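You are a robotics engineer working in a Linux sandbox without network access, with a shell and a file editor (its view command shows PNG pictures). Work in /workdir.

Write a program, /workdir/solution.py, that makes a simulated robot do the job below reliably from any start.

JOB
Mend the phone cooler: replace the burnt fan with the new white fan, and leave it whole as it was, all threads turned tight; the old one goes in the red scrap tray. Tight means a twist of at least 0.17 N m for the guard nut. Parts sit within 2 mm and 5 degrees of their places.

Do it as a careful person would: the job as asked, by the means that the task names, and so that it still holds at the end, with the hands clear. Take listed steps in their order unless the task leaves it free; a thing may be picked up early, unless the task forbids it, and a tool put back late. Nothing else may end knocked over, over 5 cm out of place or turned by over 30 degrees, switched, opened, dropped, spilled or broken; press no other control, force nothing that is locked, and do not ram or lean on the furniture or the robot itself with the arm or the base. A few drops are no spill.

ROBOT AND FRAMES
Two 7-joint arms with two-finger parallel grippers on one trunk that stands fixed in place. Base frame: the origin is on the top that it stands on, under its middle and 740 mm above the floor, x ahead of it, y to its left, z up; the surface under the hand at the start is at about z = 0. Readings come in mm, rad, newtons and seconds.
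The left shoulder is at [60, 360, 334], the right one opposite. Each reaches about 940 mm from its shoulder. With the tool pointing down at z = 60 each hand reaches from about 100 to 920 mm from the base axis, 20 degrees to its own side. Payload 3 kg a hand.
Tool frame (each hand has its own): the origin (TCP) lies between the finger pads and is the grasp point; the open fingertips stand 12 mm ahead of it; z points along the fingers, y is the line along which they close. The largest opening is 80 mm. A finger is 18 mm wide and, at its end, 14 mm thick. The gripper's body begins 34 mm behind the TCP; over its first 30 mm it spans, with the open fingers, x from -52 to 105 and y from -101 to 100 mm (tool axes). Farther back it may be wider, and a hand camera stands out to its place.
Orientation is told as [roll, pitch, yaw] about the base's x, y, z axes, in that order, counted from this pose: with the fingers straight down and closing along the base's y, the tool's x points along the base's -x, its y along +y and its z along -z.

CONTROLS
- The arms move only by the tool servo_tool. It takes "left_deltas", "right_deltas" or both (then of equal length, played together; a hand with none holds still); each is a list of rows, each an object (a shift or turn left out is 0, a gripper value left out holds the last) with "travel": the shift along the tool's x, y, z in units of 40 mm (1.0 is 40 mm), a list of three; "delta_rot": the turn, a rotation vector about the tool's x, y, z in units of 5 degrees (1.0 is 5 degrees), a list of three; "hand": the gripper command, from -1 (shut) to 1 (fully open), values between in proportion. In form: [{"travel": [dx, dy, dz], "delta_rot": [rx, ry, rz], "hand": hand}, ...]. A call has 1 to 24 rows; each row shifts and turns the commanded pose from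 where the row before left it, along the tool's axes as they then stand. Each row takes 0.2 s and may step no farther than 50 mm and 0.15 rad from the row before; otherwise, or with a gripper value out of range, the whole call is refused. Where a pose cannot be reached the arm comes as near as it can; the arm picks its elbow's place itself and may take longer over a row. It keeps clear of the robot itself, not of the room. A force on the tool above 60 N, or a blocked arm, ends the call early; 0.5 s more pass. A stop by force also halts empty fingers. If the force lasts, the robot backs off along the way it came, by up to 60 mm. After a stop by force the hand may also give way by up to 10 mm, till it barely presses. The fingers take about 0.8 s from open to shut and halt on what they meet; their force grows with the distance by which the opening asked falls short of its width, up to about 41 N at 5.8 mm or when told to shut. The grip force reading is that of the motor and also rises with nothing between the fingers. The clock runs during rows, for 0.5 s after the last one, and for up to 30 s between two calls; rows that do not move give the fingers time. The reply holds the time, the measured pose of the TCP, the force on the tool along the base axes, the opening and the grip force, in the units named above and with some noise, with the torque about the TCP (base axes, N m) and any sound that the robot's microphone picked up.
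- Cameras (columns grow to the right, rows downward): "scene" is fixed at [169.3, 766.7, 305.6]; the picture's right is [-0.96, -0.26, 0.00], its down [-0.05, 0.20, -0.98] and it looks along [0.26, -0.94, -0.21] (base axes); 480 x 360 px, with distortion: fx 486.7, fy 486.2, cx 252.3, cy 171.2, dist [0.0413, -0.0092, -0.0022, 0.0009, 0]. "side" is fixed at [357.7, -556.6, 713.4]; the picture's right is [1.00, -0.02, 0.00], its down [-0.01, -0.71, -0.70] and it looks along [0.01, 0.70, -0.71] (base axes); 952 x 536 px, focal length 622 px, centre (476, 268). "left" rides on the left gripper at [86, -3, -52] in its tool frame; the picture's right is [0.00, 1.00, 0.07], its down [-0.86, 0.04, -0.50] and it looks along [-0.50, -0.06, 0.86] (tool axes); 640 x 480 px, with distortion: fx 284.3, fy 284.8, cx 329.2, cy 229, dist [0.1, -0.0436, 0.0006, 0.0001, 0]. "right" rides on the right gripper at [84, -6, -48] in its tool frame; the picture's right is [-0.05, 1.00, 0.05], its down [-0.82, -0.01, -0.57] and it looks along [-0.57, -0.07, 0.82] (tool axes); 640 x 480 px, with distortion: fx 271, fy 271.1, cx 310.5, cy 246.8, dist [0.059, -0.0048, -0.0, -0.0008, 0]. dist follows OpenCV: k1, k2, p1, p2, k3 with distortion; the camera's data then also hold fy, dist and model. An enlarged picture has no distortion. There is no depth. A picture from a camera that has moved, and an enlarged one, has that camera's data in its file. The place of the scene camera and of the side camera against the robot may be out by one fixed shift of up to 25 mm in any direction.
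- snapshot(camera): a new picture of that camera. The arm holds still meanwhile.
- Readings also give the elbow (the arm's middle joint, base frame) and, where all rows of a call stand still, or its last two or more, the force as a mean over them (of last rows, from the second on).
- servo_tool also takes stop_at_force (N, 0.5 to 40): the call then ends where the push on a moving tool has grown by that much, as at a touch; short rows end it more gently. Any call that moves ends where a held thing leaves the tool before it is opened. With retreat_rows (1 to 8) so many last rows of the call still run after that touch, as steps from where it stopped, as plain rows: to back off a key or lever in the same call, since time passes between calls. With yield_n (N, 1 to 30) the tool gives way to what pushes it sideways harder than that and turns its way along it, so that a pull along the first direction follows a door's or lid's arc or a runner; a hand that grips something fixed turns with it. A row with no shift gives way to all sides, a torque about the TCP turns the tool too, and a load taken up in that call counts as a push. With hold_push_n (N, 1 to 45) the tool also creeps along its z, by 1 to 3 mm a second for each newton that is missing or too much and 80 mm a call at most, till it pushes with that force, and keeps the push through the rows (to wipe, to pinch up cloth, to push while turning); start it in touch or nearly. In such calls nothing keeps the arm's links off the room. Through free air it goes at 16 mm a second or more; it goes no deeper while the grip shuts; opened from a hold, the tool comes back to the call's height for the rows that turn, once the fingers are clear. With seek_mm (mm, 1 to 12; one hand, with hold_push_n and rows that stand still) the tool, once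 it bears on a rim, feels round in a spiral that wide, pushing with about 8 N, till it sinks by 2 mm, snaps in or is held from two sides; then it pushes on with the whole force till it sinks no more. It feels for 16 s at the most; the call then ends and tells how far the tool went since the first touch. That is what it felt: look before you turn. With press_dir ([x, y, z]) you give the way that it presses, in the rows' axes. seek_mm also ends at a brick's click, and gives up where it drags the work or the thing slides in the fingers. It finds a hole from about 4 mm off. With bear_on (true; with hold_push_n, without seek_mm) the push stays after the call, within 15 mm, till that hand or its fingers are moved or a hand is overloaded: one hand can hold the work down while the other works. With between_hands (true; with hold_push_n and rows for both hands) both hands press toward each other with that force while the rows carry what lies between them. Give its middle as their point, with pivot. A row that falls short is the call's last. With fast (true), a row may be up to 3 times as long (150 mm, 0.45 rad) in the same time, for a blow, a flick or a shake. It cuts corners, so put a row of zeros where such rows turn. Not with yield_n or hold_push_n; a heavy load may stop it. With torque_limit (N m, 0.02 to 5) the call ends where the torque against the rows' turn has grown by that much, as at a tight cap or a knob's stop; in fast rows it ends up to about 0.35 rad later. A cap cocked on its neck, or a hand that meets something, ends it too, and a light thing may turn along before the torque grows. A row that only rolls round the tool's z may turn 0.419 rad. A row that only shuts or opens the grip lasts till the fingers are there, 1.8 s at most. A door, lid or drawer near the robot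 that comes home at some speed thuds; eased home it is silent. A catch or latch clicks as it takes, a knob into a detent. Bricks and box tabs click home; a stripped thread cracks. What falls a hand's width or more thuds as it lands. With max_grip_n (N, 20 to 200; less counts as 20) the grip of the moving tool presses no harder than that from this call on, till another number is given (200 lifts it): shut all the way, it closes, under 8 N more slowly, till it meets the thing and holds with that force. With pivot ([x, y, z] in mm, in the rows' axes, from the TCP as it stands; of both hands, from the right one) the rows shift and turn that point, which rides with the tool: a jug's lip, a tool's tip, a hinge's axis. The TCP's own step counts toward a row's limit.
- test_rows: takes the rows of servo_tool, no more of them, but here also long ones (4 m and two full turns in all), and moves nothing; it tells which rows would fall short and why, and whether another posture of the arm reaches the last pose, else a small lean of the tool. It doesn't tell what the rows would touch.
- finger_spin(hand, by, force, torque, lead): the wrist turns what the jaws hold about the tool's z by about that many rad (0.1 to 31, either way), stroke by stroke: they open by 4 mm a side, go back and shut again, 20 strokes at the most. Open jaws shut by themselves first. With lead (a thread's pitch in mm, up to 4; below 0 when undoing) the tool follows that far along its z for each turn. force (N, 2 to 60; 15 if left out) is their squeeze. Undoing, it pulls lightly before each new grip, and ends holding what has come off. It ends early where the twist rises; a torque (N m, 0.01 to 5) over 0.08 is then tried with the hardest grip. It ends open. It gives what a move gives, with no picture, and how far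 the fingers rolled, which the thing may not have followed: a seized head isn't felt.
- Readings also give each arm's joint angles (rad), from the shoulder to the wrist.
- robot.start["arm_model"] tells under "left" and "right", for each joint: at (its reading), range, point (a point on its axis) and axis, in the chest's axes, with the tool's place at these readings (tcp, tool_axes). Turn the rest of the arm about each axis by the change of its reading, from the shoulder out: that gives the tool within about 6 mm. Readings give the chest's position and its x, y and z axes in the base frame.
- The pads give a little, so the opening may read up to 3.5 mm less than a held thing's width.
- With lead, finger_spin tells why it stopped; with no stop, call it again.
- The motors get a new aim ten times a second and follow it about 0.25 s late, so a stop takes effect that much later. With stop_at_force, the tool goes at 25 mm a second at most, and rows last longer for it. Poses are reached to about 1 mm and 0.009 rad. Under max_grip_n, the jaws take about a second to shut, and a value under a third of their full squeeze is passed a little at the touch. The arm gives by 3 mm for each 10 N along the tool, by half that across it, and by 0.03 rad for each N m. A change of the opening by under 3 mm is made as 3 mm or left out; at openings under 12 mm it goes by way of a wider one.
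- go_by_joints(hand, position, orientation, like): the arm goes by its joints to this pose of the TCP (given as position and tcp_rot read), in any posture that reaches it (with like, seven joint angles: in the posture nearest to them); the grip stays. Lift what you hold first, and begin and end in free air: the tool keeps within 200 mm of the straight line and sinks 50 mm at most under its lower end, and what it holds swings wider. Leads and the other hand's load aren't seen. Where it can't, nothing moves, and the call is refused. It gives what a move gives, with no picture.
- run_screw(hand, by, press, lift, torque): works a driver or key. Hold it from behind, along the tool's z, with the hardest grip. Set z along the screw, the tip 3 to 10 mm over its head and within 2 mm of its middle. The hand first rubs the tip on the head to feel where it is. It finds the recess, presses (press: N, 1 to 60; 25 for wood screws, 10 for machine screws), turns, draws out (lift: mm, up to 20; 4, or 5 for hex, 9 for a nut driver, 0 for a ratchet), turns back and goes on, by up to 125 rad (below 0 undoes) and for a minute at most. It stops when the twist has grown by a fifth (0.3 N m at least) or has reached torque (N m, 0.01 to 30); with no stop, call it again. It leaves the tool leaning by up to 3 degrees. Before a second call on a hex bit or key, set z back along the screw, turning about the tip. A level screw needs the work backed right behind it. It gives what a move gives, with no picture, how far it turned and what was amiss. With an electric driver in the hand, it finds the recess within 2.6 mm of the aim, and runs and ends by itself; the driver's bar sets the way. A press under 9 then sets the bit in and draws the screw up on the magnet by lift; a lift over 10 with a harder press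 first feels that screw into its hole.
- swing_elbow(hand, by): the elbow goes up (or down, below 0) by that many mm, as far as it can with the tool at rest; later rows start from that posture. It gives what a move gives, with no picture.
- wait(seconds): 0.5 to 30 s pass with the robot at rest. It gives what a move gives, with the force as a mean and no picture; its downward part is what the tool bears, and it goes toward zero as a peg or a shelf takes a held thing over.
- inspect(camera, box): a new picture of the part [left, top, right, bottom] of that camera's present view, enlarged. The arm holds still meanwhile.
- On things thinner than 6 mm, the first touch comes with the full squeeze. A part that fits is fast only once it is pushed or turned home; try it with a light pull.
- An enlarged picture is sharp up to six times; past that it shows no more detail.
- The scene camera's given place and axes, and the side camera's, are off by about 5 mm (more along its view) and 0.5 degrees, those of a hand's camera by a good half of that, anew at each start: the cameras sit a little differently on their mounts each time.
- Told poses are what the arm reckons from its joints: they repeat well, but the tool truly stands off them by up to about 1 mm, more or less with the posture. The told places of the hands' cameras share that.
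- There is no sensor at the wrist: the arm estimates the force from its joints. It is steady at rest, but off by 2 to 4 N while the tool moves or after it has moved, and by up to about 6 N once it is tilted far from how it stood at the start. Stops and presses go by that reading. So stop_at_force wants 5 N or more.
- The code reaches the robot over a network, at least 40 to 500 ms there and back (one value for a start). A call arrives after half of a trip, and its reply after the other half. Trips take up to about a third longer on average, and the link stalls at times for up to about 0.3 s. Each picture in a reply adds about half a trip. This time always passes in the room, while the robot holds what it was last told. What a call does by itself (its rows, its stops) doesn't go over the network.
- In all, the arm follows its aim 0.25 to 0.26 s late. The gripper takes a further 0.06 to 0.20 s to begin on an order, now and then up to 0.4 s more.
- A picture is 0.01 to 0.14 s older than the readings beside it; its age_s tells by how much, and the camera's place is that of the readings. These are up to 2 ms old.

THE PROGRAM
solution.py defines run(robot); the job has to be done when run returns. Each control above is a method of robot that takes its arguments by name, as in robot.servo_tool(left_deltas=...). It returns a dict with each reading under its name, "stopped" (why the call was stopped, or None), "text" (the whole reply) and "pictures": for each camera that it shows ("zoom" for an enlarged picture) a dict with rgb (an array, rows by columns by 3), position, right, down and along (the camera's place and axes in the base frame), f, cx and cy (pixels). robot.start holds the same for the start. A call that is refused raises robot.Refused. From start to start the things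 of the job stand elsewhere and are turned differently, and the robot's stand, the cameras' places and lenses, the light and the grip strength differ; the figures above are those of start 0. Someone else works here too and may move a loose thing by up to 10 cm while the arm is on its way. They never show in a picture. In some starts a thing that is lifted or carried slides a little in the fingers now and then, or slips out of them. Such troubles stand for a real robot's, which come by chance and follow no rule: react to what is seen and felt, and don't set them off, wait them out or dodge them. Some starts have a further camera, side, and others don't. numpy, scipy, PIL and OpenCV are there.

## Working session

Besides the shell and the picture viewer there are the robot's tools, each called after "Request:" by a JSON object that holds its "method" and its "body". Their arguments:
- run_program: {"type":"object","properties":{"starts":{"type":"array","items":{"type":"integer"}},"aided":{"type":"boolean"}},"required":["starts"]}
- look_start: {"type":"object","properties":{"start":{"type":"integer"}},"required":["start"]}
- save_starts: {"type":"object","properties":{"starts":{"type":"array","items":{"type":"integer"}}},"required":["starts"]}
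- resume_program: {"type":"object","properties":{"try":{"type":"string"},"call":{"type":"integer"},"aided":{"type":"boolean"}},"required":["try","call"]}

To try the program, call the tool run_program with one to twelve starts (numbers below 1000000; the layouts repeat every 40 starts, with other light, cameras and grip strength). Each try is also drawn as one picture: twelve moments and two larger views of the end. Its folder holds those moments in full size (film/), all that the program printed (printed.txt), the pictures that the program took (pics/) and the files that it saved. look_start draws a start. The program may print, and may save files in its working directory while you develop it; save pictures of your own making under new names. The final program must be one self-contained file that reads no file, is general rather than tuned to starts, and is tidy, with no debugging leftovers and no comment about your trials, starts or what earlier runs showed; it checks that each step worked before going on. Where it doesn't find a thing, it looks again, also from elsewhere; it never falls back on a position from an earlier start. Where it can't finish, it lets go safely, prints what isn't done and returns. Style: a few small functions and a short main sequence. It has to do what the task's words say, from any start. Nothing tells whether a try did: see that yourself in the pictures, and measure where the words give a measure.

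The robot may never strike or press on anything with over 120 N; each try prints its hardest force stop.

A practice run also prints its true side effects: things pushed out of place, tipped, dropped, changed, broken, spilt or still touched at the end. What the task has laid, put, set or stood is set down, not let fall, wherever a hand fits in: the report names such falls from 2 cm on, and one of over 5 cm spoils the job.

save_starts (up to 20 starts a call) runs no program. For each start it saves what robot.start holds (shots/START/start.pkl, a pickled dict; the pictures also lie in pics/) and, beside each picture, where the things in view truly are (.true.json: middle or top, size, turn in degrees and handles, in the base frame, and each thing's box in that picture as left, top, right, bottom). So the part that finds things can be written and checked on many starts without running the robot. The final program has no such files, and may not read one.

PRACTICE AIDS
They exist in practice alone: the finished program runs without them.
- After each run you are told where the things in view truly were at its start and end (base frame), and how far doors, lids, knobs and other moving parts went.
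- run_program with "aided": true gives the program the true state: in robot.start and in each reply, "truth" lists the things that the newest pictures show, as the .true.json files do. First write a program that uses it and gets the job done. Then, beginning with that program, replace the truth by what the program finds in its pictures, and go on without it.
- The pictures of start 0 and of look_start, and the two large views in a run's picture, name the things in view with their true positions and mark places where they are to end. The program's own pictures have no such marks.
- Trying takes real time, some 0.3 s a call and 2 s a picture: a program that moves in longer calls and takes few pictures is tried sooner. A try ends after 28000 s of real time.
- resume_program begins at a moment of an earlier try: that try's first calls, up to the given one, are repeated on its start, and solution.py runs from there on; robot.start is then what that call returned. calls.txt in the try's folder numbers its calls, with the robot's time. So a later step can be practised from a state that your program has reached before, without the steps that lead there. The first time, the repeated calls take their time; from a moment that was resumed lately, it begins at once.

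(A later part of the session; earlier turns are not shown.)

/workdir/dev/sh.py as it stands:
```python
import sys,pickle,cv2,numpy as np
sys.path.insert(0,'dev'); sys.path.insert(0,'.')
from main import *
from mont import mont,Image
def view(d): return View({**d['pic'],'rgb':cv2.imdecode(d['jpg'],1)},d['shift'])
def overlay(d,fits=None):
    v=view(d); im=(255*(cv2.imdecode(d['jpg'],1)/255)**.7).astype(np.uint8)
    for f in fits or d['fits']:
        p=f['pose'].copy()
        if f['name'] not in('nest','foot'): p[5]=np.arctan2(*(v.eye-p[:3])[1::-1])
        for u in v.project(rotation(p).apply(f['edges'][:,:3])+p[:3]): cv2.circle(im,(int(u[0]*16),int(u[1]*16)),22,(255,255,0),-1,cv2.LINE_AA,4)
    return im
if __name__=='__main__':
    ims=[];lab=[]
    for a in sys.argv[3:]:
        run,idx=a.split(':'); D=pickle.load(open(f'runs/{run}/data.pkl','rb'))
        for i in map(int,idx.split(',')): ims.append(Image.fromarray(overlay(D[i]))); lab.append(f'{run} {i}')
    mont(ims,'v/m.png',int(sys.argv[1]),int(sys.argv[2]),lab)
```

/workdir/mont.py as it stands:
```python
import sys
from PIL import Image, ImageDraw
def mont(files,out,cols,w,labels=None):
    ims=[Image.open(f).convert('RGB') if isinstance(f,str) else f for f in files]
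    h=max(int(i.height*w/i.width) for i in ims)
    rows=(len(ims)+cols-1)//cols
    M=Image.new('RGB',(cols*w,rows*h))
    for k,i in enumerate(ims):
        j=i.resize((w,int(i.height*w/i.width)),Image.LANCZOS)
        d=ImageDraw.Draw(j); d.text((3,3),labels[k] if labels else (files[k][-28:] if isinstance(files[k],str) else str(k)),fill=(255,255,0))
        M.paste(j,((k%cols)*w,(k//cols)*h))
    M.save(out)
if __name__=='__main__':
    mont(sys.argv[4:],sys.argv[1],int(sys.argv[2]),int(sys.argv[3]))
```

Request:
{"method": "run_program", "body": {"starts": [43,44,46,47,48,51,53,54,55,56], "aided": true}}

```text
start 43: the program ran to its end; ended at 438 s after 372 calls; force stops 2, the hardest at 73 N; side effects: none; picture: runs/044_start43/film.png
truly, at the start (base frame, mm): white fan middle [323.0, -188.0, 12.0], turned -72.0 degrees; fan shroud middle [328.0, 1.0, 26.0], turned -90.0 degrees; fan guard middle [328.0, 1.0, 42.0], turned -90.0 degrees; guard nut middle [328.0, 1.0, 52.0], turned -90.0 degrees; burnt fan middle [328.0, 1.0, 30.0], turned -90.0 degrees; red scrap tray top [321.0, 216.0, 12.0], turned -14.0 degrees; phone cooler leaflet middle [580.0, 92.0, 128.0], turned -86.0 degrees; parts bin middle [588.0, -427.0, 63.0], turned -77.0 degrees; cooler foot middle [328.0, 1.0, 31.0], turned -90.0 degrees; repair pallet middle [297.0, 1.0, 4.0], turned -90.0 degrees
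truly, at the end (base frame, mm): heat sink middle [327.0, -2.0, 22.0], turned -90.0 degrees; white fan middle [327.0, -2.0, 30.0], turned -73.0 degrees; fan shroud middle [310.0, 52.0, 28.0], turned -87.0 degrees; fan guard middle [295.0, 112.0, 12.0], turned -58.0 degrees; guard nut middle [246.0, -96.0, 14.0], turned 91.0 degrees; burnt fan middle [323.0, 227.0, 16.0], turned -88.0 degrees; red scrap tray top [323.0, 229.0, 12.0], turned -14.0 degrees; red scrap tray middle [323.0, 229.0, 22.0], turned -14.0 degrees; cooler foot middle [327.0, -1.0, 31.0], turned -90.0 degrees; repair pallet middle [296.0, -1.0, 4.0], turned -90.0 degrees; phone cooler leaflet middle [580.0, 92.0, 128.0], turned -86.0 degrees; parts bin middle [565.0, -623.0, 63.0], turned -73.0 degrees; parts bin middle [588.0, -427.0, 63.0], turned -77.0 degrees
DROP fit_cover 0.87
Trouble: the arm was stopped: None
Trouble: the guard has come off the shroud
Trouble: the fingers cannot get round the shroud
Trouble: the fingers cannot get round the shroud
Trouble: the fingers cannot get round the shroud
Not done: refit the cover, put the nut on, tighten the nut, put the cooler back

start 44: the program ran to its end; ended at 623 s after 544 calls; force stops 0; side effects: none; picture: runs/044_start44/film.png
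truly, at the start (base frame, mm): white fan middle [356.0, -173.0, 7.0], turned 151.0 degrees; fan shroud middle [338.0, -3.0, 19.0], turned -84.0 degrees; fan guard middle [338.0, -3.0, 33.0], turned -84.0 degrees; guard nut middle [338.0, -3.0, 43.0], turned -174.0 degrees; burnt fan middle [338.0, -3.0, 23.0], turned -84.0 degrees; red scrap tray top [331.0, 196.0, 7.0], turned 96.0 degrees; phone cooler leaflet middle [541.0, 80.0, 124.0], turned -79.0 degrees; red scrap tray middle [331.0, 196.0, 16.0], turned 96.0 degrees; parts bin middle [592.0, -391.0, 59.0], turned -65.0 degrees; cooler foot middle [338.0, -3.0, 24.0], turned -84.0 degrees; repair pallet middle [311.0, -6.0, 0.0], turned -84.0 degrees
truly, at the end (base frame, mm): heat sink middle [338.0, -2.0, 15.0], turned -86.0 degrees; white fan middle [338.0, -2.0, 23.0], turned 148.0 degrees; fan shroud middle [339.0, -3.0, 19.0], turned -86.0 degrees; fan guard middle [339.0, -3.0, 33.0], turned -88.0 degrees; guard nut middle [339.0, -3.0, 42.0], turned -146.0 degrees; burnt fan middle [331.0, 198.0, 11.0], turned -69.0 degrees; red scrap tray top [331.0, 196.0, 7.0], turned 96.0 degrees; cooler foot middle [339.0, -3.0, 24.0], turned -85.0 degrees; repair pallet middle [311.0, -6.0, 0.0], turned -84.0 degrees; phone cooler leaflet middle [541.0, 80.0, 124.0], turned -79.0 degrees; red scrap tray middle [331.0, 196.0, 16.0], turned 96.0 degrees; parts bin middle [592.0, -391.0, 59.0], turned -65.0 degrees; parts bin middle [648.0, -588.0, 59.0], turned -77.0 degrees
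DROP fit_nut 0.4
Trouble: the arm was stopped: None
The nut bears a twist of 0.44 N m.
The cooler is mended.

start 46: the program ran to its end; ended at 549 s after 451 calls; force stops 0; side effects: none; picture: runs/044_start46/film.png
truly, at the start (base frame, mm): heat sink middle [327.0, 9.0, 17.0], turned -89.0 degrees; white fan middle [346.0, -176.0, 9.0], turned 119.0 degrees; fan shroud middle [327.0, 9.0, 21.0], turned -89.0 degrees; fan guard middle [327.0, 9.0, 35.0], turned -89.0 degrees; guard nut middle [327.0, 9.0, 46.0], turned 60.0 degrees; burnt fan middle [327.0, 9.0, 25.0], turned -89.0 degrees; red scrap tray top [325.0, 191.0, 9.0], turned 81.0 degrees; parts bin middle [599.0, -407.0, 56.0], turned -90.0 degrees; phone cooler leaflet middle [533.0, 2.0, 127.0], turned -88.0 degrees; red scrap tray middle [325.0, 191.0, 20.0], turned 81.0 degrees; parts bin middle [609.0, -604.0, 56.0], turned -89.0 degrees; cooler foot middle [327.0, 9.0, 26.0], turned -89.0 degrees
truly, at the end (base frame, mm): heat sink middle [328.0, 9.0, 17.0], turned -88.0 degrees; white fan middle [327.0, 9.0, 25.0], turned 119.0 degrees; fan shroud middle [232.0, 128.0, 16.0], turned -88.0 degrees; fan guard middle [228.0, 128.0, 30.0], turned -86.0 degrees; guard nut middle [267.0, -100.0, 11.0], turned 61.0 degrees; burnt fan middle [327.0, 194.0, 13.0], turned -89.0 degrees; red scrap tray top [325.0, 191.0, 9.0], turned 81.0 degrees; red scrap tray middle [325.0, 191.0, 20.0], turned 81.0 degrees; cooler foot middle [327.0, 9.0, 26.0], turned -88.0 degrees; repair pallet middle [299.0, 9.0, 2.0], turned -89.0 degrees; phone cooler leaflet middle [533.0, 2.0, 127.0], turned -88.0 degrees; parts bin middle [609.0, -604.0, 56.0], turned -89.0 degrees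; parts bin middle [599.0, -407.0, 56.0], turned -90.0 degrees
DROP fit_cover 0.65
Trouble: the arm was stopped: None
Trouble: the guard has come off the shroud
Trouble: the shroud is nowhere to be seen
Trouble: the shroud is nowhere to be seen
Trouble: the shroud is nowhere to be seen
Not done: refit the cover, put the nut on, tighten the nut, put the cooler back

start 47: the program ran to its end; ended at 475 s after 388 calls; force stops 0; side effects: none; picture: runs/044_start47/film.png
truly, at the start (base frame, mm): white fan middle [390.0, -176.0, 13.0], turned -93.0 degrees; fan shroud middle [361.0, -22.0, 26.0], turned -83.0 degrees; fan guard middle [361.0, -22.0, 40.0], turned -83.0 degrees; guard nut middle [361.0, -22.0, 50.0], turned 7.0 degrees; burnt fan middle [361.0, -22.0, 29.0], turned -83.0 degrees; red scrap tray top [352.0, 183.0, 13.0], turned 97.0 degrees; phone cooler leaflet middle [594.0, -67.0, 130.0], turned -81.0 degrees; parts bin middle [678.0, -438.0, 62.0], turned -83.0 degrees; red scrap tray middle [352.0, 183.0, 24.0], turned 97.0 degrees; cooler foot middle [361.0, -22.0, 30.0], turned -83.0 degrees
truly, at the end (base frame, mm): heat sink middle [360.0, -21.0, 22.0], turned -83.0 degrees; white fan middle [390.0, -176.0, 13.0], turned -93.0 degrees; fan shroud middle [266.0, 60.0, 20.0], turned -83.0 degrees; fan guard middle [266.0, 60.0, 35.0], turned -83.0 degrees; guard nut middle [311.0, -136.0, 15.0], turned -171.0 degrees; burnt fan middle [387.0, 152.0, 35.0], turned -5.0 degrees; red scrap tray top [352.0, 183.0, 13.0], turned 97.0 degrees; red scrap tray middle [352.0, 183.0, 24.0], turned 97.0 degrees; cooler foot middle [360.0, -21.0, 30.0], turned -83.0 degrees; repair pallet middle [333.0, -25.0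, 6.0], turned -83.0 degrees; phone cooler leaflet middle [594.0, -67.0, 130.0], turned -81.0 degrees
DROP scrap_fan 0.94
Trouble: the arm was stopped: None
Trouble: the burnt fan is nowhere to be seen
Trouble: the burnt fan is nowhere to be seen
Trouble: the burnt fan is nowhere to be seen
Trouble: the burnt fan is nowhere to be seen
Not done: scrap the burnt fan, fit the white fan, refit the cover, put the nut on, tighten the nut, put the cooler back

start 48: the program ran to its end; ended at 335 s after 289 calls; force stops 0; side effects: none; picture: runs/044_start48/film.png
truly, at the start (base frame, mm): heat sink middle [335.0, 2.0, 16.0], turned -91.0 degrees; white fan middle [359.0, -208.0, 7.0], turned 176.0 degrees; fan shroud middle [335.0, 2.0, 20.0], turned -91.0 degrees; fan guard middle [335.0, 2.0, 36.0], turned -91.0 degrees; guard nut middle [335.0, 2.0, 46.0], turned -91.0 degrees; burnt fan middle [335.0, 2.0, 24.0], turned -91.0 degrees; red scrap tray top [356.0, 187.0, 6.0], turned -88.0 degrees; phone cooler leaflet middle [577.0, -47.0, 123.0], turned -92.0 degrees; parts bin middle [591.0, -454.0, 53.0], turned -91.0 degrees; cooler foot middle [335.0, 2.0, 25.0], turned -91.0 degrees; red scrap tray middle [356.0, 187.0, 16.0], turned -88.0 degrees; repair pallet middle [305.0, 2.0, -1.0], turned -91.0 degrees
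truly, at the end (base frame, mm): heat sink middle [334.0, 0.0, 16.0], turned -91.0 degrees; white fan middle [359.0, -208.0, 7.0], turned 176.0 degrees; fan shroud middle [292.0, -39.0, 18.0], turned -89.0 degrees; fan guard middle [257.0, -88.0, 6.0], turned -97.0 degrees; guard nut middle [251.0, 95.0, 8.0], turned -91.0 degrees; burnt fan middle [334.0, 0.0, 24.0], turned -91.0 degrees; red scrap tray top [356.0, 187.0, 6.0], turned -88.0 degrees; cooler foot middle [335.0, 1.0, 25.0], turned -91.0 degrees; repair pallet middle [305.0, 2.0, -1.0], turned -91.0 degrees; phone cooler leaflet middle [577.0, -47.0, 123.0], turned -92.0 degrees; red scrap tray middle [356.0, 187.0, 16.0], turned -88.0 degrees; parts bin middle [591.0, -454.0, 53.0], turned -91.0 degrees; parts bin middle [587.0, -624.0, 53.0], turned -91.0 degrees
DROP remove_cover 0.69
Trouble: the arm was stopped: None
Trouble: the guard has come off the shroud
Trouble: the fingers cannot get round the guard
Trouble: the fingers cannot get round the guard
Trouble: the fingers cannot get round the guard
Not done: take off the cover, scrap the burnt fan, fit the white fan, refit the cover, put the nut on, tighten the nut, put the cooler back

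start 51: the program ran to its end; ended at 1002 s after 688 calls; force stops 1, the hardest at 67 N; side effects: none; picture: runs/044_start51/film.png
truly, at the start (base frame, mm): white fan middle [381.0, -188.0, 11.0], turned 6.0 degrees; fan shroud middle [356.0, -3.0, 24.0], turned -92.0 degrees; fan guard middle [356.0, -3.0, 41.0], turned -92.0 degrees; guard nut middle [356.0, -3.0, 51.0], turned -92.0 degrees; burnt fan middle [356.0, -3.0, 29.0], turned -92.0 degrees; red scrap tray top [385.0, 208.0, 10.0], turned 173.0 degrees; phone cooler leaflet middle [608.0, -25.0, 126.0], turned -90.0 degrees; red scrap tray middle [385.0, 208.0, 19.0], turned 173.0 degrees; parts bin middle [603.0, -463.0, 53.0], turned -92.0 degrees; cooler foot middle [356.0, -3.0, 30.0], turned -92.0 degrees; repair pallet middle [324.0, -2.0, 3.0], turned -92.0 degrees
truly, at the end (base frame, mm): heat sink middle [356.0, -4.0, 20.0], turned -96.0 degrees; white fan middle [356.0, -4.0, 29.0], turned 0.0 degrees; fan shroud middle [356.0, -4.0, 24.0], turned -98.0 degrees; fan guard middle [355.0, -4.0, 40.0], turned -107.0 degrees; guard nut middle [356.0, -4.0, 51.0], turned -179.0 degrees; burnt fan middle [386.0, 207.0, 15.0], turned -91.0 degrees; red scrap tray top [386.0, 208.0, 10.0], turned 173.0 degrees; cooler foot middle [356.0, -4.0, 30.0], turned -94.0 degrees; repair pallet middle [324.0, -3.0, 3.0], turned -92.0 degrees; phone cooler leaflet middle [608.0, -25.0, 126.0], turned -90.0 degrees; red scrap tray middle [386.0, 208.0, 19.0], turned 173.0 degrees; parts bin middle [603.0, -463.0, 53.0], turned -92.0 degrees; parts bin middle [597.0, -632.0, 53.0], turned -92.0 degrees
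DROP fit_cover 0.38
Trouble: the arm was stopped: None
Trouble: the guard has come off the shroud
Trouble: the shroud is off centre
The nut bears a twist of 0.42 N m.
The cooler is mended.

start 53: the program ran to its end; ended at 822 s after 573 calls; force stops 0; side effects: none; picture: runs/044_start53/film.png
truly, at the start (base frame, mm): white fan middle [275.0, -242.0, 8.0], turned 160.0 degrees; fan shroud middle [277.0, -29.0, 21.0], turned -93.0 degrees; fan guard middle [277.0, -29.0, 37.0], turned -93.0 degrees; guard nut middle [277.0, -29.0, 47.0], turned -104.0 degrees; burnt fan middle [277.0, -29.0, 25.0], turned -93.0 degrees; red scrap tray top [305.0, 178.0, 7.0], turned 179.0 degrees; parts bin middle [499.0, -486.0, 57.0], turned -81.0 degrees; phone cooler leaflet middle [495.0, -93.0, 124.0], turned -87.0 degrees; red scrap tray middle [305.0, 178.0, 16.0], turned 179.0 degrees; parts bin middle [479.0, -681.0, 57.0], turned -88.0 degrees; cooler foot middle [277.0, -29.0, 26.0], turned -93.0 degrees
truly, at the end (base frame, mm): heat sink middle [277.0, -30.0, 17.0], turned -95.0 degrees; white fan middle [277.0, -30.0, 25.0], turned 158.0 degrees; fan shroud middle [278.0, -30.0, 21.0], turned -96.0 degrees; fan guard middle [277.0, -30.0, 36.0], turned -97.0 degrees; guard nut middle [278.0, -29.0, 46.0], turned -160.0 degrees; burnt fan middle [307.0, 178.0, 12.0], turned -92.0 degrees; red scrap tray top [305.0, 177.0, 7.0], turned 179.0 degrees; cooler foot middle [278.0, -29.0, 26.0], turned -95.0 degrees; repair pallet middle [247.0, -28.0, 0.0], turned -93.0 degrees; phone cooler leaflet middle [495.0, -93.0, 124.0], turned -87.0 degrees; red scrap tray middle [305.0, 177.0, 16.0], turned 179.0 degrees; parts bin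 middle [499.0, -486.0, 57.0], turned -81.0 degrees; parts bin middle [479.0, -681.0, 57.0], turned -88.0 degrees
DROP scrap_fan 0.54
Trouble: the arm was stopped: None
The nut bears a twist of 0.44 N m.
The cooler is mended.

start 54: the program ran to its end; ended at 779 s after 633 calls; force stops 0; side effects: none; picture: runs/044_start54/film.png
truly, at the start (base frame, mm): white fan middle [321.0, -31.0, 6.0], turned 5.0 degrees; fan shroud middle [292.0, 153.0, 18.0], turned -88.0 degrees; fan guard middle [292.0, 153.0, 33.0], turned -88.0 degrees; guard nut middle [292.0, 153.0, 44.0], turned -89.0 degrees; burnt fan middle [292.0, 153.0, 22.0], turned -88.0 degrees; red scrap tray top [286.0, 352.0, 5.0], turned 1.0 degrees; phone cooler leaflet middle [524.0, 262.0, 123.0], turned -81.0 degrees; red scrap tray middle [286.0, 352.0, 14.0], turned 1.0 degrees; blue t-shirt middle [217.0, 753.0, 34.0], its own corners (two of the hem, then the upper outer ends) [[124.0, 742.0, -7.0], [226.0, 772.0, -8.0], [141.0, 625.0, 2.0], [146.0, 810.0, -9.0]], the middle of its top edge [327.0, 726.0, -6.0], 12% lying open; parts bin middle [558.0, -276.0, 57.0], turned -85.0 degrees
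truly, at the end (base frame, mm): heat sink middle [292.0, 153.0, 14.0], turned -92.0 degrees; white fan middle [292.0, 153.0, 22.0], turned 2.0 degrees; fan shroud middle [293.0, 154.0, 18.0], turned -92.0 degrees; fan guard middle [292.0, 154.0, 32.0], turned -91.0 degrees; guard nut middle [292.0, 154.0, 42.0], turned -108.0 degrees; burnt fan middle [286.0, 348.0, 9.0], turned -87.0 degrees; red scrap tray top [287.0, 353.0, 5.0], turned 1.0 degrees; cooler foot middle [292.0, 154.0, 23.0], turned -90.0 degrees; repair pallet middle [264.0, 152.0, -2.0], turned -88.0 degrees; phone cooler leaflet middle [524.0, 262.0, 123.0], turned -81.0 degrees; red scrap tray middle [287.0, 353.0, 14.0], turned 1.0 degrees; parts bin middle [545.0, -475.0, 57.0], turned -86.0 degrees
DROP fit_nut 0.05
Trouble: the arm was stopped: None
The nut bears a twist of 0.46 N m.
The cooler is mended.

start 55: the program ran to its end; ended at 435 s after 379 calls; force stops 0; side effects: none; picture: runs/044_start55/film.png
truly, at the start (base frame, mm): heat sink middle [356.0, 100.0, 24.0], turned -92.0 degrees; white fan middle [359.0, -81.0, 14.0], turned -48.0 degrees; fan shroud middle [356.0, 100.0, 28.0], turned -92.0 degrees; fan guard middle [356.0, 100.0, 44.0], turned -92.0 degrees; guard nut middle [356.0, 100.0, 55.0], turned -92.0 degrees; burnt fan middle [356.0, 100.0, 32.0], turned -92.0 degrees; red scrap tray top [376.0, 349.0, 13.0], turned 75.0 degrees; red scrap tray middle [376.0, 349.0, 23.0], turned 75.0 degrees; phone cooler leaflet middle [597.0, 164.0, 129.0], turned -84.0 degrees; blue t-shirt middle [325.0, 705.0, 40.0], its own corners (two of the hem, then the upper outer ends) [[232.0, 701.0, -1.0], [337.0, 722.0, -2.0], [240.0, 583.0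, 9.0], [260.0, 767.0, -3.0]], the middle of its top edge [433.0, 669.0, 1.0], 12% lying open; parts bin middle [601.0, -360.0, 54.0], turned -92.0 degrees
truly, at the end (base frame, mm): heat sink middle [357.0, 99.0, 24.0], turned -93.0 degrees; white fan middle [358.0, 99.0, 32.0], turned -47.0 degrees; fan shroud middle [377.0, 129.0, 39.0], turned -91.0 degrees; fan guard middle [420.0, 198.0, 13.0], turned -73.0 degrees; guard nut middle [233.0, 82.0, 16.0], turned -93.0 degrees; burnt fan middle [376.0, 346.0, 18.0], turned -92.0 degrees; red scrap tray top [376.0, 347.0, 13.0], turned 75.0 degrees; phone cooler leaflet middle [597.0, 164.0, 129.0], turned -84.0 degrees; cooler foot middle [357.0, 99.0, 33.0], turned -92.0 degrees; repair pallet middle [325.0, 102.0, 5.0], turned -92.0 degrees; red scrap tray middle [376.0, 347.0, 23.0], turned 75.0 degrees; parts bin middle [594.0, -530.0, 54.0], turned -92.0 degrees; parts bin middle [601.0, -360.0, 54.0], turned -92.0 degrees
DROP fit_cover 0.98
Trouble: the arm was stopped: None
Trouble: the guard has come off the shroud
Trouble: the fingers cannot get round the shroud
Trouble: the fingers cannot get round the shroud
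Trouble: the fingers cannot get round the shroud
Not done: refit the cover, put the nut on, tighten the nut, put the cooler back

start 56: the program ran to its end; ended at 454 s after 456 calls; force stops 0; side effects: none; picture: runs/044_start56/film.png
truly, at the start (base frame, mm): heat sink middle [292.0, -22.0, 22.0], turned -93.0 degrees; white fan middle [272.0, -213.0, 13.0], turned 163.0 degrees; fan shroud middle [292.0, -22.0, 26.0], turned -93.0 degrees; fan guard middle [292.0, -22.0, 41.0], turned -93.0 degrees; guard nut middle [292.0, -22.0, 52.0], turned -93.0 degrees; burnt fan middle [292.0, -22.0, 30.0], turned -93.0 degrees; red scrap tray top [307.0, 174.0, 12.0], turned -8.0 degrees; phone cooler leaflet middle [529.0, -29.0, 128.0], turned -89.0 degrees; parts bin middle [516.0, -479.0, 59.0], turned -90.0 degrees; cooler foot middle [292.0, -22.0, 31.0], turned -93.0 degrees
truly, at the end (base frame, mm): heat sink middle [292.0, -23.0, 22.0], turned -92.0 degrees; white fan middle [272.0, -213.0, 13.0], turned 163.0 degrees; fan shroud middle [292.0, -22.0, 26.0], turned -93.0 degrees; fan guard middle [292.0, -22.0, 42.0], turned -93.0 degrees; guard nut middle [282.0, -6.0, 52.0], turned -149.0 degrees; burnt fan middle [292.0, -23.0, 30.0], turned -92.0 degrees; red scrap tray top [307.0, 174.0, 12.0], turned -8.0 degrees; red scrap tray middle [307.0, 174.0, 22.0], turned -8.0 degrees; cooler foot middle [292.0, -22.0, 31.0], turned -92.0 degrees; repair pallet middle [262.0, -21.0, 4.0], turned -93.0 degrees; phone cooler leaflet middle [529.0, -29.0, 128.0], turned -89.0 degrees; parts bin middle [516.0, -479.0, 59.0], turned -90.0 degrees; parts bin middle [523.0, -656.0, 59.0], turned -93.0 degrees
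DROP undo_nut 0.39
Trouble: the arm was stopped: None
Trouble: the nut cannot be made out
Trouble: the nut is nowhere to be seen
Trouble: the nut is nowhere to be seen
Trouble: the nut is nowhere to be seen
Not done: take off the nut, take off the cover, scrap the burnt fan, fit the white fan, refit the cover, put the nut on, tighten the nut, put the cooler back
```

```bash
cd /workdir && for s in 43 46 48; do ./lg 044_start$s "^DROP" 17 140 | tail -14; echo; done; for s in 55 56; do ./lg 044_start$s "^DROP" 14 140 | tail -11; echo; done
```

```text
 [57] nest [327.4 0.8 11.9] [0. 0. 0.3] sc 0.55 rel [ 0.1 -0. -80. ] 
 [58] cover [233.5 78. 24.1] [ 3.4 12. 0. ] sc 0.09 rel [ 7.5 3.8 -68.6] err [-61.5 -35. 8.1] tt0
 [60] cover [293.6 112.6 14.8] [ 1.9 -9.2 0. ] sc 0.46 rel [ -6.3 52.5 -316. ] err [-1.4 -0.4 -1.2] tt0
 [61] cover [294.9 113.2 15.4] [0. 0.3 0. ] sc 0.53 rel [ 7. 5. -77.1] err [-0.1 0.2 -0.6] tt0
 [62] cover [294.9 113.2 15.5] [0.1 0.2 0. ] sc 0.54 rel [ 0.4 0.4 -76.3] err [-0.1 0.2 -0.5] tt0
 TROUBLE the guard has come off the shroud
 [63] nest [327.5 0.8 12. ] [0. 0. 0.3] sc 0.56 rel [ -0.3 0.1 -79.8] 
 [64] shroud [301.4 112.8 5. ] [ 0.1 -1.2 0. ] sc 0.33 rel [ 6.8 -0. -87.1] err [ -7.6 79.8 -60. ] tt26
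 [65] shroud [300.5 112.3 5.8] [ 1.6 -0.7 0. ] sc 0.31 rel [ -1.3 -0.5 -86.5] err [ -8.5 79.3 -59.2] tt26
 t372.7 [305.2 113.6 45.9] yaw 1 off [ 4.9 1.9 19.8] op 73.1 row 6 the force on the tool passed its limit at 73 N (the readings are from aft
 t373.9 [305.3 113.6 45.2] yaw 1 off [ 4.7 1.3 41.6] op 70.2 F8 row 3 FORCE ['stops so far: 1, the hardest at 73 N']
 t375.0 [305.4 114.2 91.4] yaw -1 off [ 0.3 1.7 -0.6] op 70.2 ['stops so far: 1, the hardest at 73 N']
 t375.9 [301.1 113.5 91.3] yaw -1 off [ 0.6 1.2 -0.7] op 70.2 ['stops so far: 1, the hardest at 73 N']
 t376.7 [301.1 113.6 91.3] yaw -1 off [ 0.5 1.2 -0.6] op 70.2 ['stops so far: 1, the hardest at 73 N']

 [53] nest [327.3 8.7 9.2] [0. 0. 1.3] sc 0.66 rel [ -0.2 0. -80.6] 
 [54] cover [240.3 79.5 36.4] [ -1.1 -10.6 0. ] sc 0.09 rel [ 2.9 -10.4 -53.4] err [-42.7 13.5 -3.6] tt6
 [56] cover [282.9 67.4 36.4] [-8.7 -6.3 0. ] sc 0.51 rel [ -17.3 7.6 -292.9] err [-0.1 1.4 -3.6] tt6
 [57] cover [282.8 66.3 35.5] [-5.2 -3.3 0. ] sc 0.59 rel [ 0.9 0.4 -54.4] err [-0.2 0.3 -4.5] tt6
 t342.7 [283.4 66. 31.7] yaw 0 off [ 0.4 0. -0.4] op 52.8 
 [58] white fan [327.2 8.5 28.8] [-0.2 -0.1 0. ] sc 0.46 rel [-39.5 -0.6 -48.3] err [ 0.2 -0.5 -0.2] tt0
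 [59] cover [326.5 9.1 81.6] [-0.2 0.6 0. ] sc 0.52 rel [-0.4 0.2 4.6] err [ 0.5 0.1 -0.4] tt1
 TROUBLE the guard has come off the shroud
 t351.6 [326.9 8.9 77. ] yaw 0 off [-0.3 0.2 -0.3] op 52.8 
 [60] guard [ 335.9 -115.8 80.9] [-0.2 0.6 0. ] sc 0.55 rel [-0.6 -0.1 4.6] err [-0.1 -0.8 -0.1] tt1
 t363.7 [ 336.3 -116.7 29.2] yaw 0 off [-0.3 -0.8 27.5] op 52.8 F8 row 4 FORCE 
 [61] guard [ 276. -181.8 80.3] [-0.4 0.3 0. ] sc 0.54 rel [-0.5 -0.1 4.6] err [-0. 0.2 0.3] tt0
 t376.4 [ 276.5 -182.2 29.2] yaw 0 off [-0. -0.3 27.6] op 52.8 F8 row 3 FORCE 
 [62] guard [235.3 -33.8 80.4] [ 0. -0. 0.] sc 0.55 rel [-0.5 -0.3 4.4] err [ 0.3 -0.8 -0.6] tt0

 [44] cover [346.4 0.9 13.8] [-0.5 6.1 0. ] sc 0.28 rel [ 11.2 -0.3 -73.4] err [89.4 88.9 3.8] tt0
 [45] cover [351. 0.9 3.8] [ 0.9 -0.3 0. ] sc 0.39 rel [ 4.2 -0.3 -83.2] err [94. 88.9 -6.2] tt0
 [46] cover [349.6 0.9 5.2] [0.5 0.3 0. ] sc 0.39 rel [ -0.8 0.1 -81.6] err [92.6 88.9 -4.8] tt0
 TROUBLE the guard has come off the shroud
 [47] guard [350.8 1. 2.3] [-0.8 -1.9 0. ] sc 0.38 rel [ 0.3 0.2 -84.5] err [93.8 89. -7.7] tt0
 [48] guard [349.4 0.9 5.6] [0.3 0.9 0. ] sc 0.38 rel [ -1.1 0.1 -81.2] err [92.4 88.9 -4.4] tt0
 t277.2 [349.9 0.8 19.8] yaw 0 off [ 0.4 -0.1 7.8] op 72.8 F8 row 4 FORCE 
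 [49] guard [349.6 0.7 5.7] [0.2 1. 0. ] sc 0.39 rel [ 0.6 -0.2 -81.6] err [92.6 88.7 -4.3] tt0
 t283.9 [350.2 -0.1 38.5] yaw -90 off [ 0.2 -0.7 12.5] op 72.8 
 t285.0 [350.4 -0.8 38.9] yaw -90 off [ 0.7 -1.4 26.7] op 72.8 F8 row 2 FORCE 
 TROUBLE the fingers cannot get round the guard
 [50] guard [348.6 -0.6 6.3] [-0.1 0.8 0. ] sc 0.39 rel [ -1.7 -1.1 -79.6] err [91.6 87.4 -3.7] tt0
 [51] guard [349.2 -0.6 5.8] [-0.3 0.9 0. ] sc 0.39 rel [ 0.4 0.4 -80.8] err [92.2 87.4 -4.2] tt0
 t299.1 [349.2 -0.1 20.1] yaw -0 off [-0.1 0.4 7.9] op 72.8 F8 row 4 FORCE 

 [59] nest [356. 100.8 13.7] [ 0. 0. 87.5] sc 0.54 rel [ -0.1 -0.3 -79.8] 
 [60] cover [334.2 239.5 41.5] [ 0.6 -1.6 0. ] sc 0.08 rel [ 3.7 9. -52.9] err [-85.8 41.5 23.5] tt0
 [62] cover [418.8 198.3 17.5] [0.1 0.3 0. ] sc 0.57 rel [ 118.2 138.7 -312.7] err [-1.2 0.3 -0.5] tt0
 [63] cover [412.6 194.8 27.3] [0.1 5.8 0. ] sc 0.28 rel [ 14.8 10.8 -66.8] err [-7.4 -3.2 9.3] tt0
 [64] cover [419.9 198. 17.4] [0.2 0.4 0. ] sc 0.54 rel [ 7.2 3.2 -76.5] err [-0.1 -0. -0.6] tt0
 [65] cover [419.6 197.8 17.6] [0.3 0.4 0. ] sc 0.55 rel [ -0.1 0. -76.2] err [-0.4 -0.2 -0.4] tt0
 TROUBLE the guard has come off the shroud
 [66] nest [356.2 100.3 13.8] [ 0. 0. 87.4] sc 0.53 rel [ 0.5 -0.5 -80. ] 
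 [67] shroud [425.3 198.2 7.5] [-0.9 -0.8 0. ] sc 0.33 rel [ 5.5 -0.1 -86.6] err [ 48.3 69.2 -61.5] tt26
 t377.8 [424.9 198.1 21.5] yaw 0 off [-0.4 -0.1 16.6] op 75.2 F8 row 4 FORCE 
 [68] shroud [425.5 198.1 7.2] [-1. -0.9 0. ] sc 0.32 rel [ 0.2 -0.8 -86.4] err [ 48.5 69.1 -61.8] tt26

 [36] nut [279.6 -31.7 65.4] [2.2 7.3 0. ] sc 0.22 rel [-12.2 -9.4 -26.2] err [ -2.4 -25.7 -3.6] tt90
 [38] nut [294.9 -8.9 23.7] [1.8 4.1 0. ] sc 0.20 rel [ -4.7 -68.5 -306.4] err [ 12.9 -2.9 -45.3] tt90
 [39] nut [372. 130.1 -26.6] [ 8.6 20.3 0. ] sc 0.18 rel [ 72.4 70.5 -356.7] err [ 90. 136.1 -95.6] tt90
 [40] nut [343. 201.6 61.3] [-17.5 -4.8 0. ] sc 0.17 rel [ 43.4 142. -268.8] err [ 61. 207.6 -7.7] tt90
 [41] nut [265.8 160.9 -98.3] [4.4 8.9 0. ] sc 0.14 rel [ -33.8 101.3 -428.4] err [ -16.2 166.9 -167.3] tt90
 [43] nut [263.2 206.3 50.4] [3.6 8.5 0. ] sc 0.21 rel [ 12.7 316.7 -249.8] err [-18.8 212.3 -18.6] tt90
 [44] nut [265.3 202.5 53.6] [2.7 7.2 0. ] sc 0.19 rel [ 14.8 312.9 -246.6] err [-16.7 208.5 -15.4] tt90
 [45] nut [305.8 16.5 -15.3] [-14.3 -17.6 0. ] sc 0.18 rel [ 55.3 126.9 -315.5] err [ 23.8 22.5 -84.3] tt90
 [46] nut [242.3 92.6 69.4] [-16.3 0.9 0. ] sc 0.20 rel [ -8.2 203. -230.8] err [-39.7 98.6 0.4] tt90
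 [48] nut [285.6 -10.2 36.3] [11.9 6.8 0. ] sc 0.27 rel [ 35.4 -160. -263.7] err [ 3.6 -4.2 -32.7] tt90
 [49] nut [285.6 -10.3 37.1] [23.9 10.2 0. ] sc 0.38 rel [ 35.4 -160.1 -262.9] err [ 3.6 -4.3 -31.9] tt90
```

```bash
cd /workdir && ls -d runs/*/ | wc -l; grep -l "STEP withdraw" runs/*/log.txt | wc -l; grep -c "left the tool" runs/*/log.txt runs/*/printed.txt | grep -v ":0"; for f in $(grep -l "left the tool" runs/*/log.txt); do echo $f; grep -B2 -m1 "left the tool" $f | cut -c1-150; done;  python dev/sh.py 3 500 044_start46:59,57 044_start56:36 044_start47:46 044_start43:57 044_start55:59
```

```text
114
53
runs/030_start5/log.txt:2
runs/040_start205/log.txt:2
runs/040_start209/log.txt:2
runs/044_start51/log.txt:1
runs/030_start5/printed.txt:1
runs/040_start205/printed.txt:1
runs/040_start209/printed.txt:1
runs/030_start5/log.txt
  [14] nut [265.9 153.1  53.1] [ 0.1 -0.3  0. ] sc 0.65 rel [ -0.9  -0.6 -34.3] err [-0.1  0.1  0.1] tt0
    t69.1 [265.4 152.5  55.7] yaw -0 off [-0.4 -0.6 -0.2] F[-0.4, 1.3, -0.6] Tz -0.06 op 23.2   
    t72.6 [278.3  71.9  70.3] yaw -11 off [-5.1 32.8  0.6] F[-0.1, 0.4, -0.9] Tz -0.18 op 0.0  row 6 the held thing left the tool 
runs/040_start205/log.txt
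  [69] nut [250.2 -82.   15. ] [ 0.5 -0.4  0. ] sc 0.63 rel [  0.2   0.7 -71.7] 
    t429.8 [251.  -82.4  17.7] yaw 0 off [ 0.7 -0.3 -0. ] F[-0.2, 0.9, 1.0] Tz 0.13 op 22.8   
    t431.9 [250.2 -81.4  68.6] yaw 0 off [-0.2  0.7 -0.4] F[-0.4, -0.2, 0.0] Tz 0.06 op 0.0  row 7 the held thing left the tool 
runs/040_start209/log.txt
  [66] nut [191.5 -62.   23.1] [-0.4 -0.   0. ] sc 0.63 rel [  0.5  -0.  -71.2] 
    t387.8 [191.6 -61.3  25.4] yaw 0 off [ 0.1  0.6 -0.2] F[0.1, 0.7, 2.0] Tz 0.18 op 24.1   
    t391.0 [261.3 -28.2  77.9] yaw 0 off [-73.7 -35.6  -0.5] F[-0.3, -1.0, 0.1] Tz 0.16 op 0.0  row 4 the held thing left the tool 
runs/044_start51/log.txt
  [40] cover [355.8  -3.1  44.7] [ 0. -0.  0.] sc 0.42 rel [  0.4   0.1 -30.1] err [ 0.8  0.9 -0.3] tt0
  [41] nut [256.3  72.6  72.7] [-0.1  0.1  0. ] sc 0.58 rel [-0.4  0.3 -2.5] err [ 0.3  0.6 -0.3] tt0
    t266.9 [256.2  71.4  61.5] yaw 0 off [-0.2 -0.3 33.1] F[0.0, 0.4, -0.3] Tz 0.26 op 0.0 {'stop_at_force': 8} row 7 the held thing left the tool 
```

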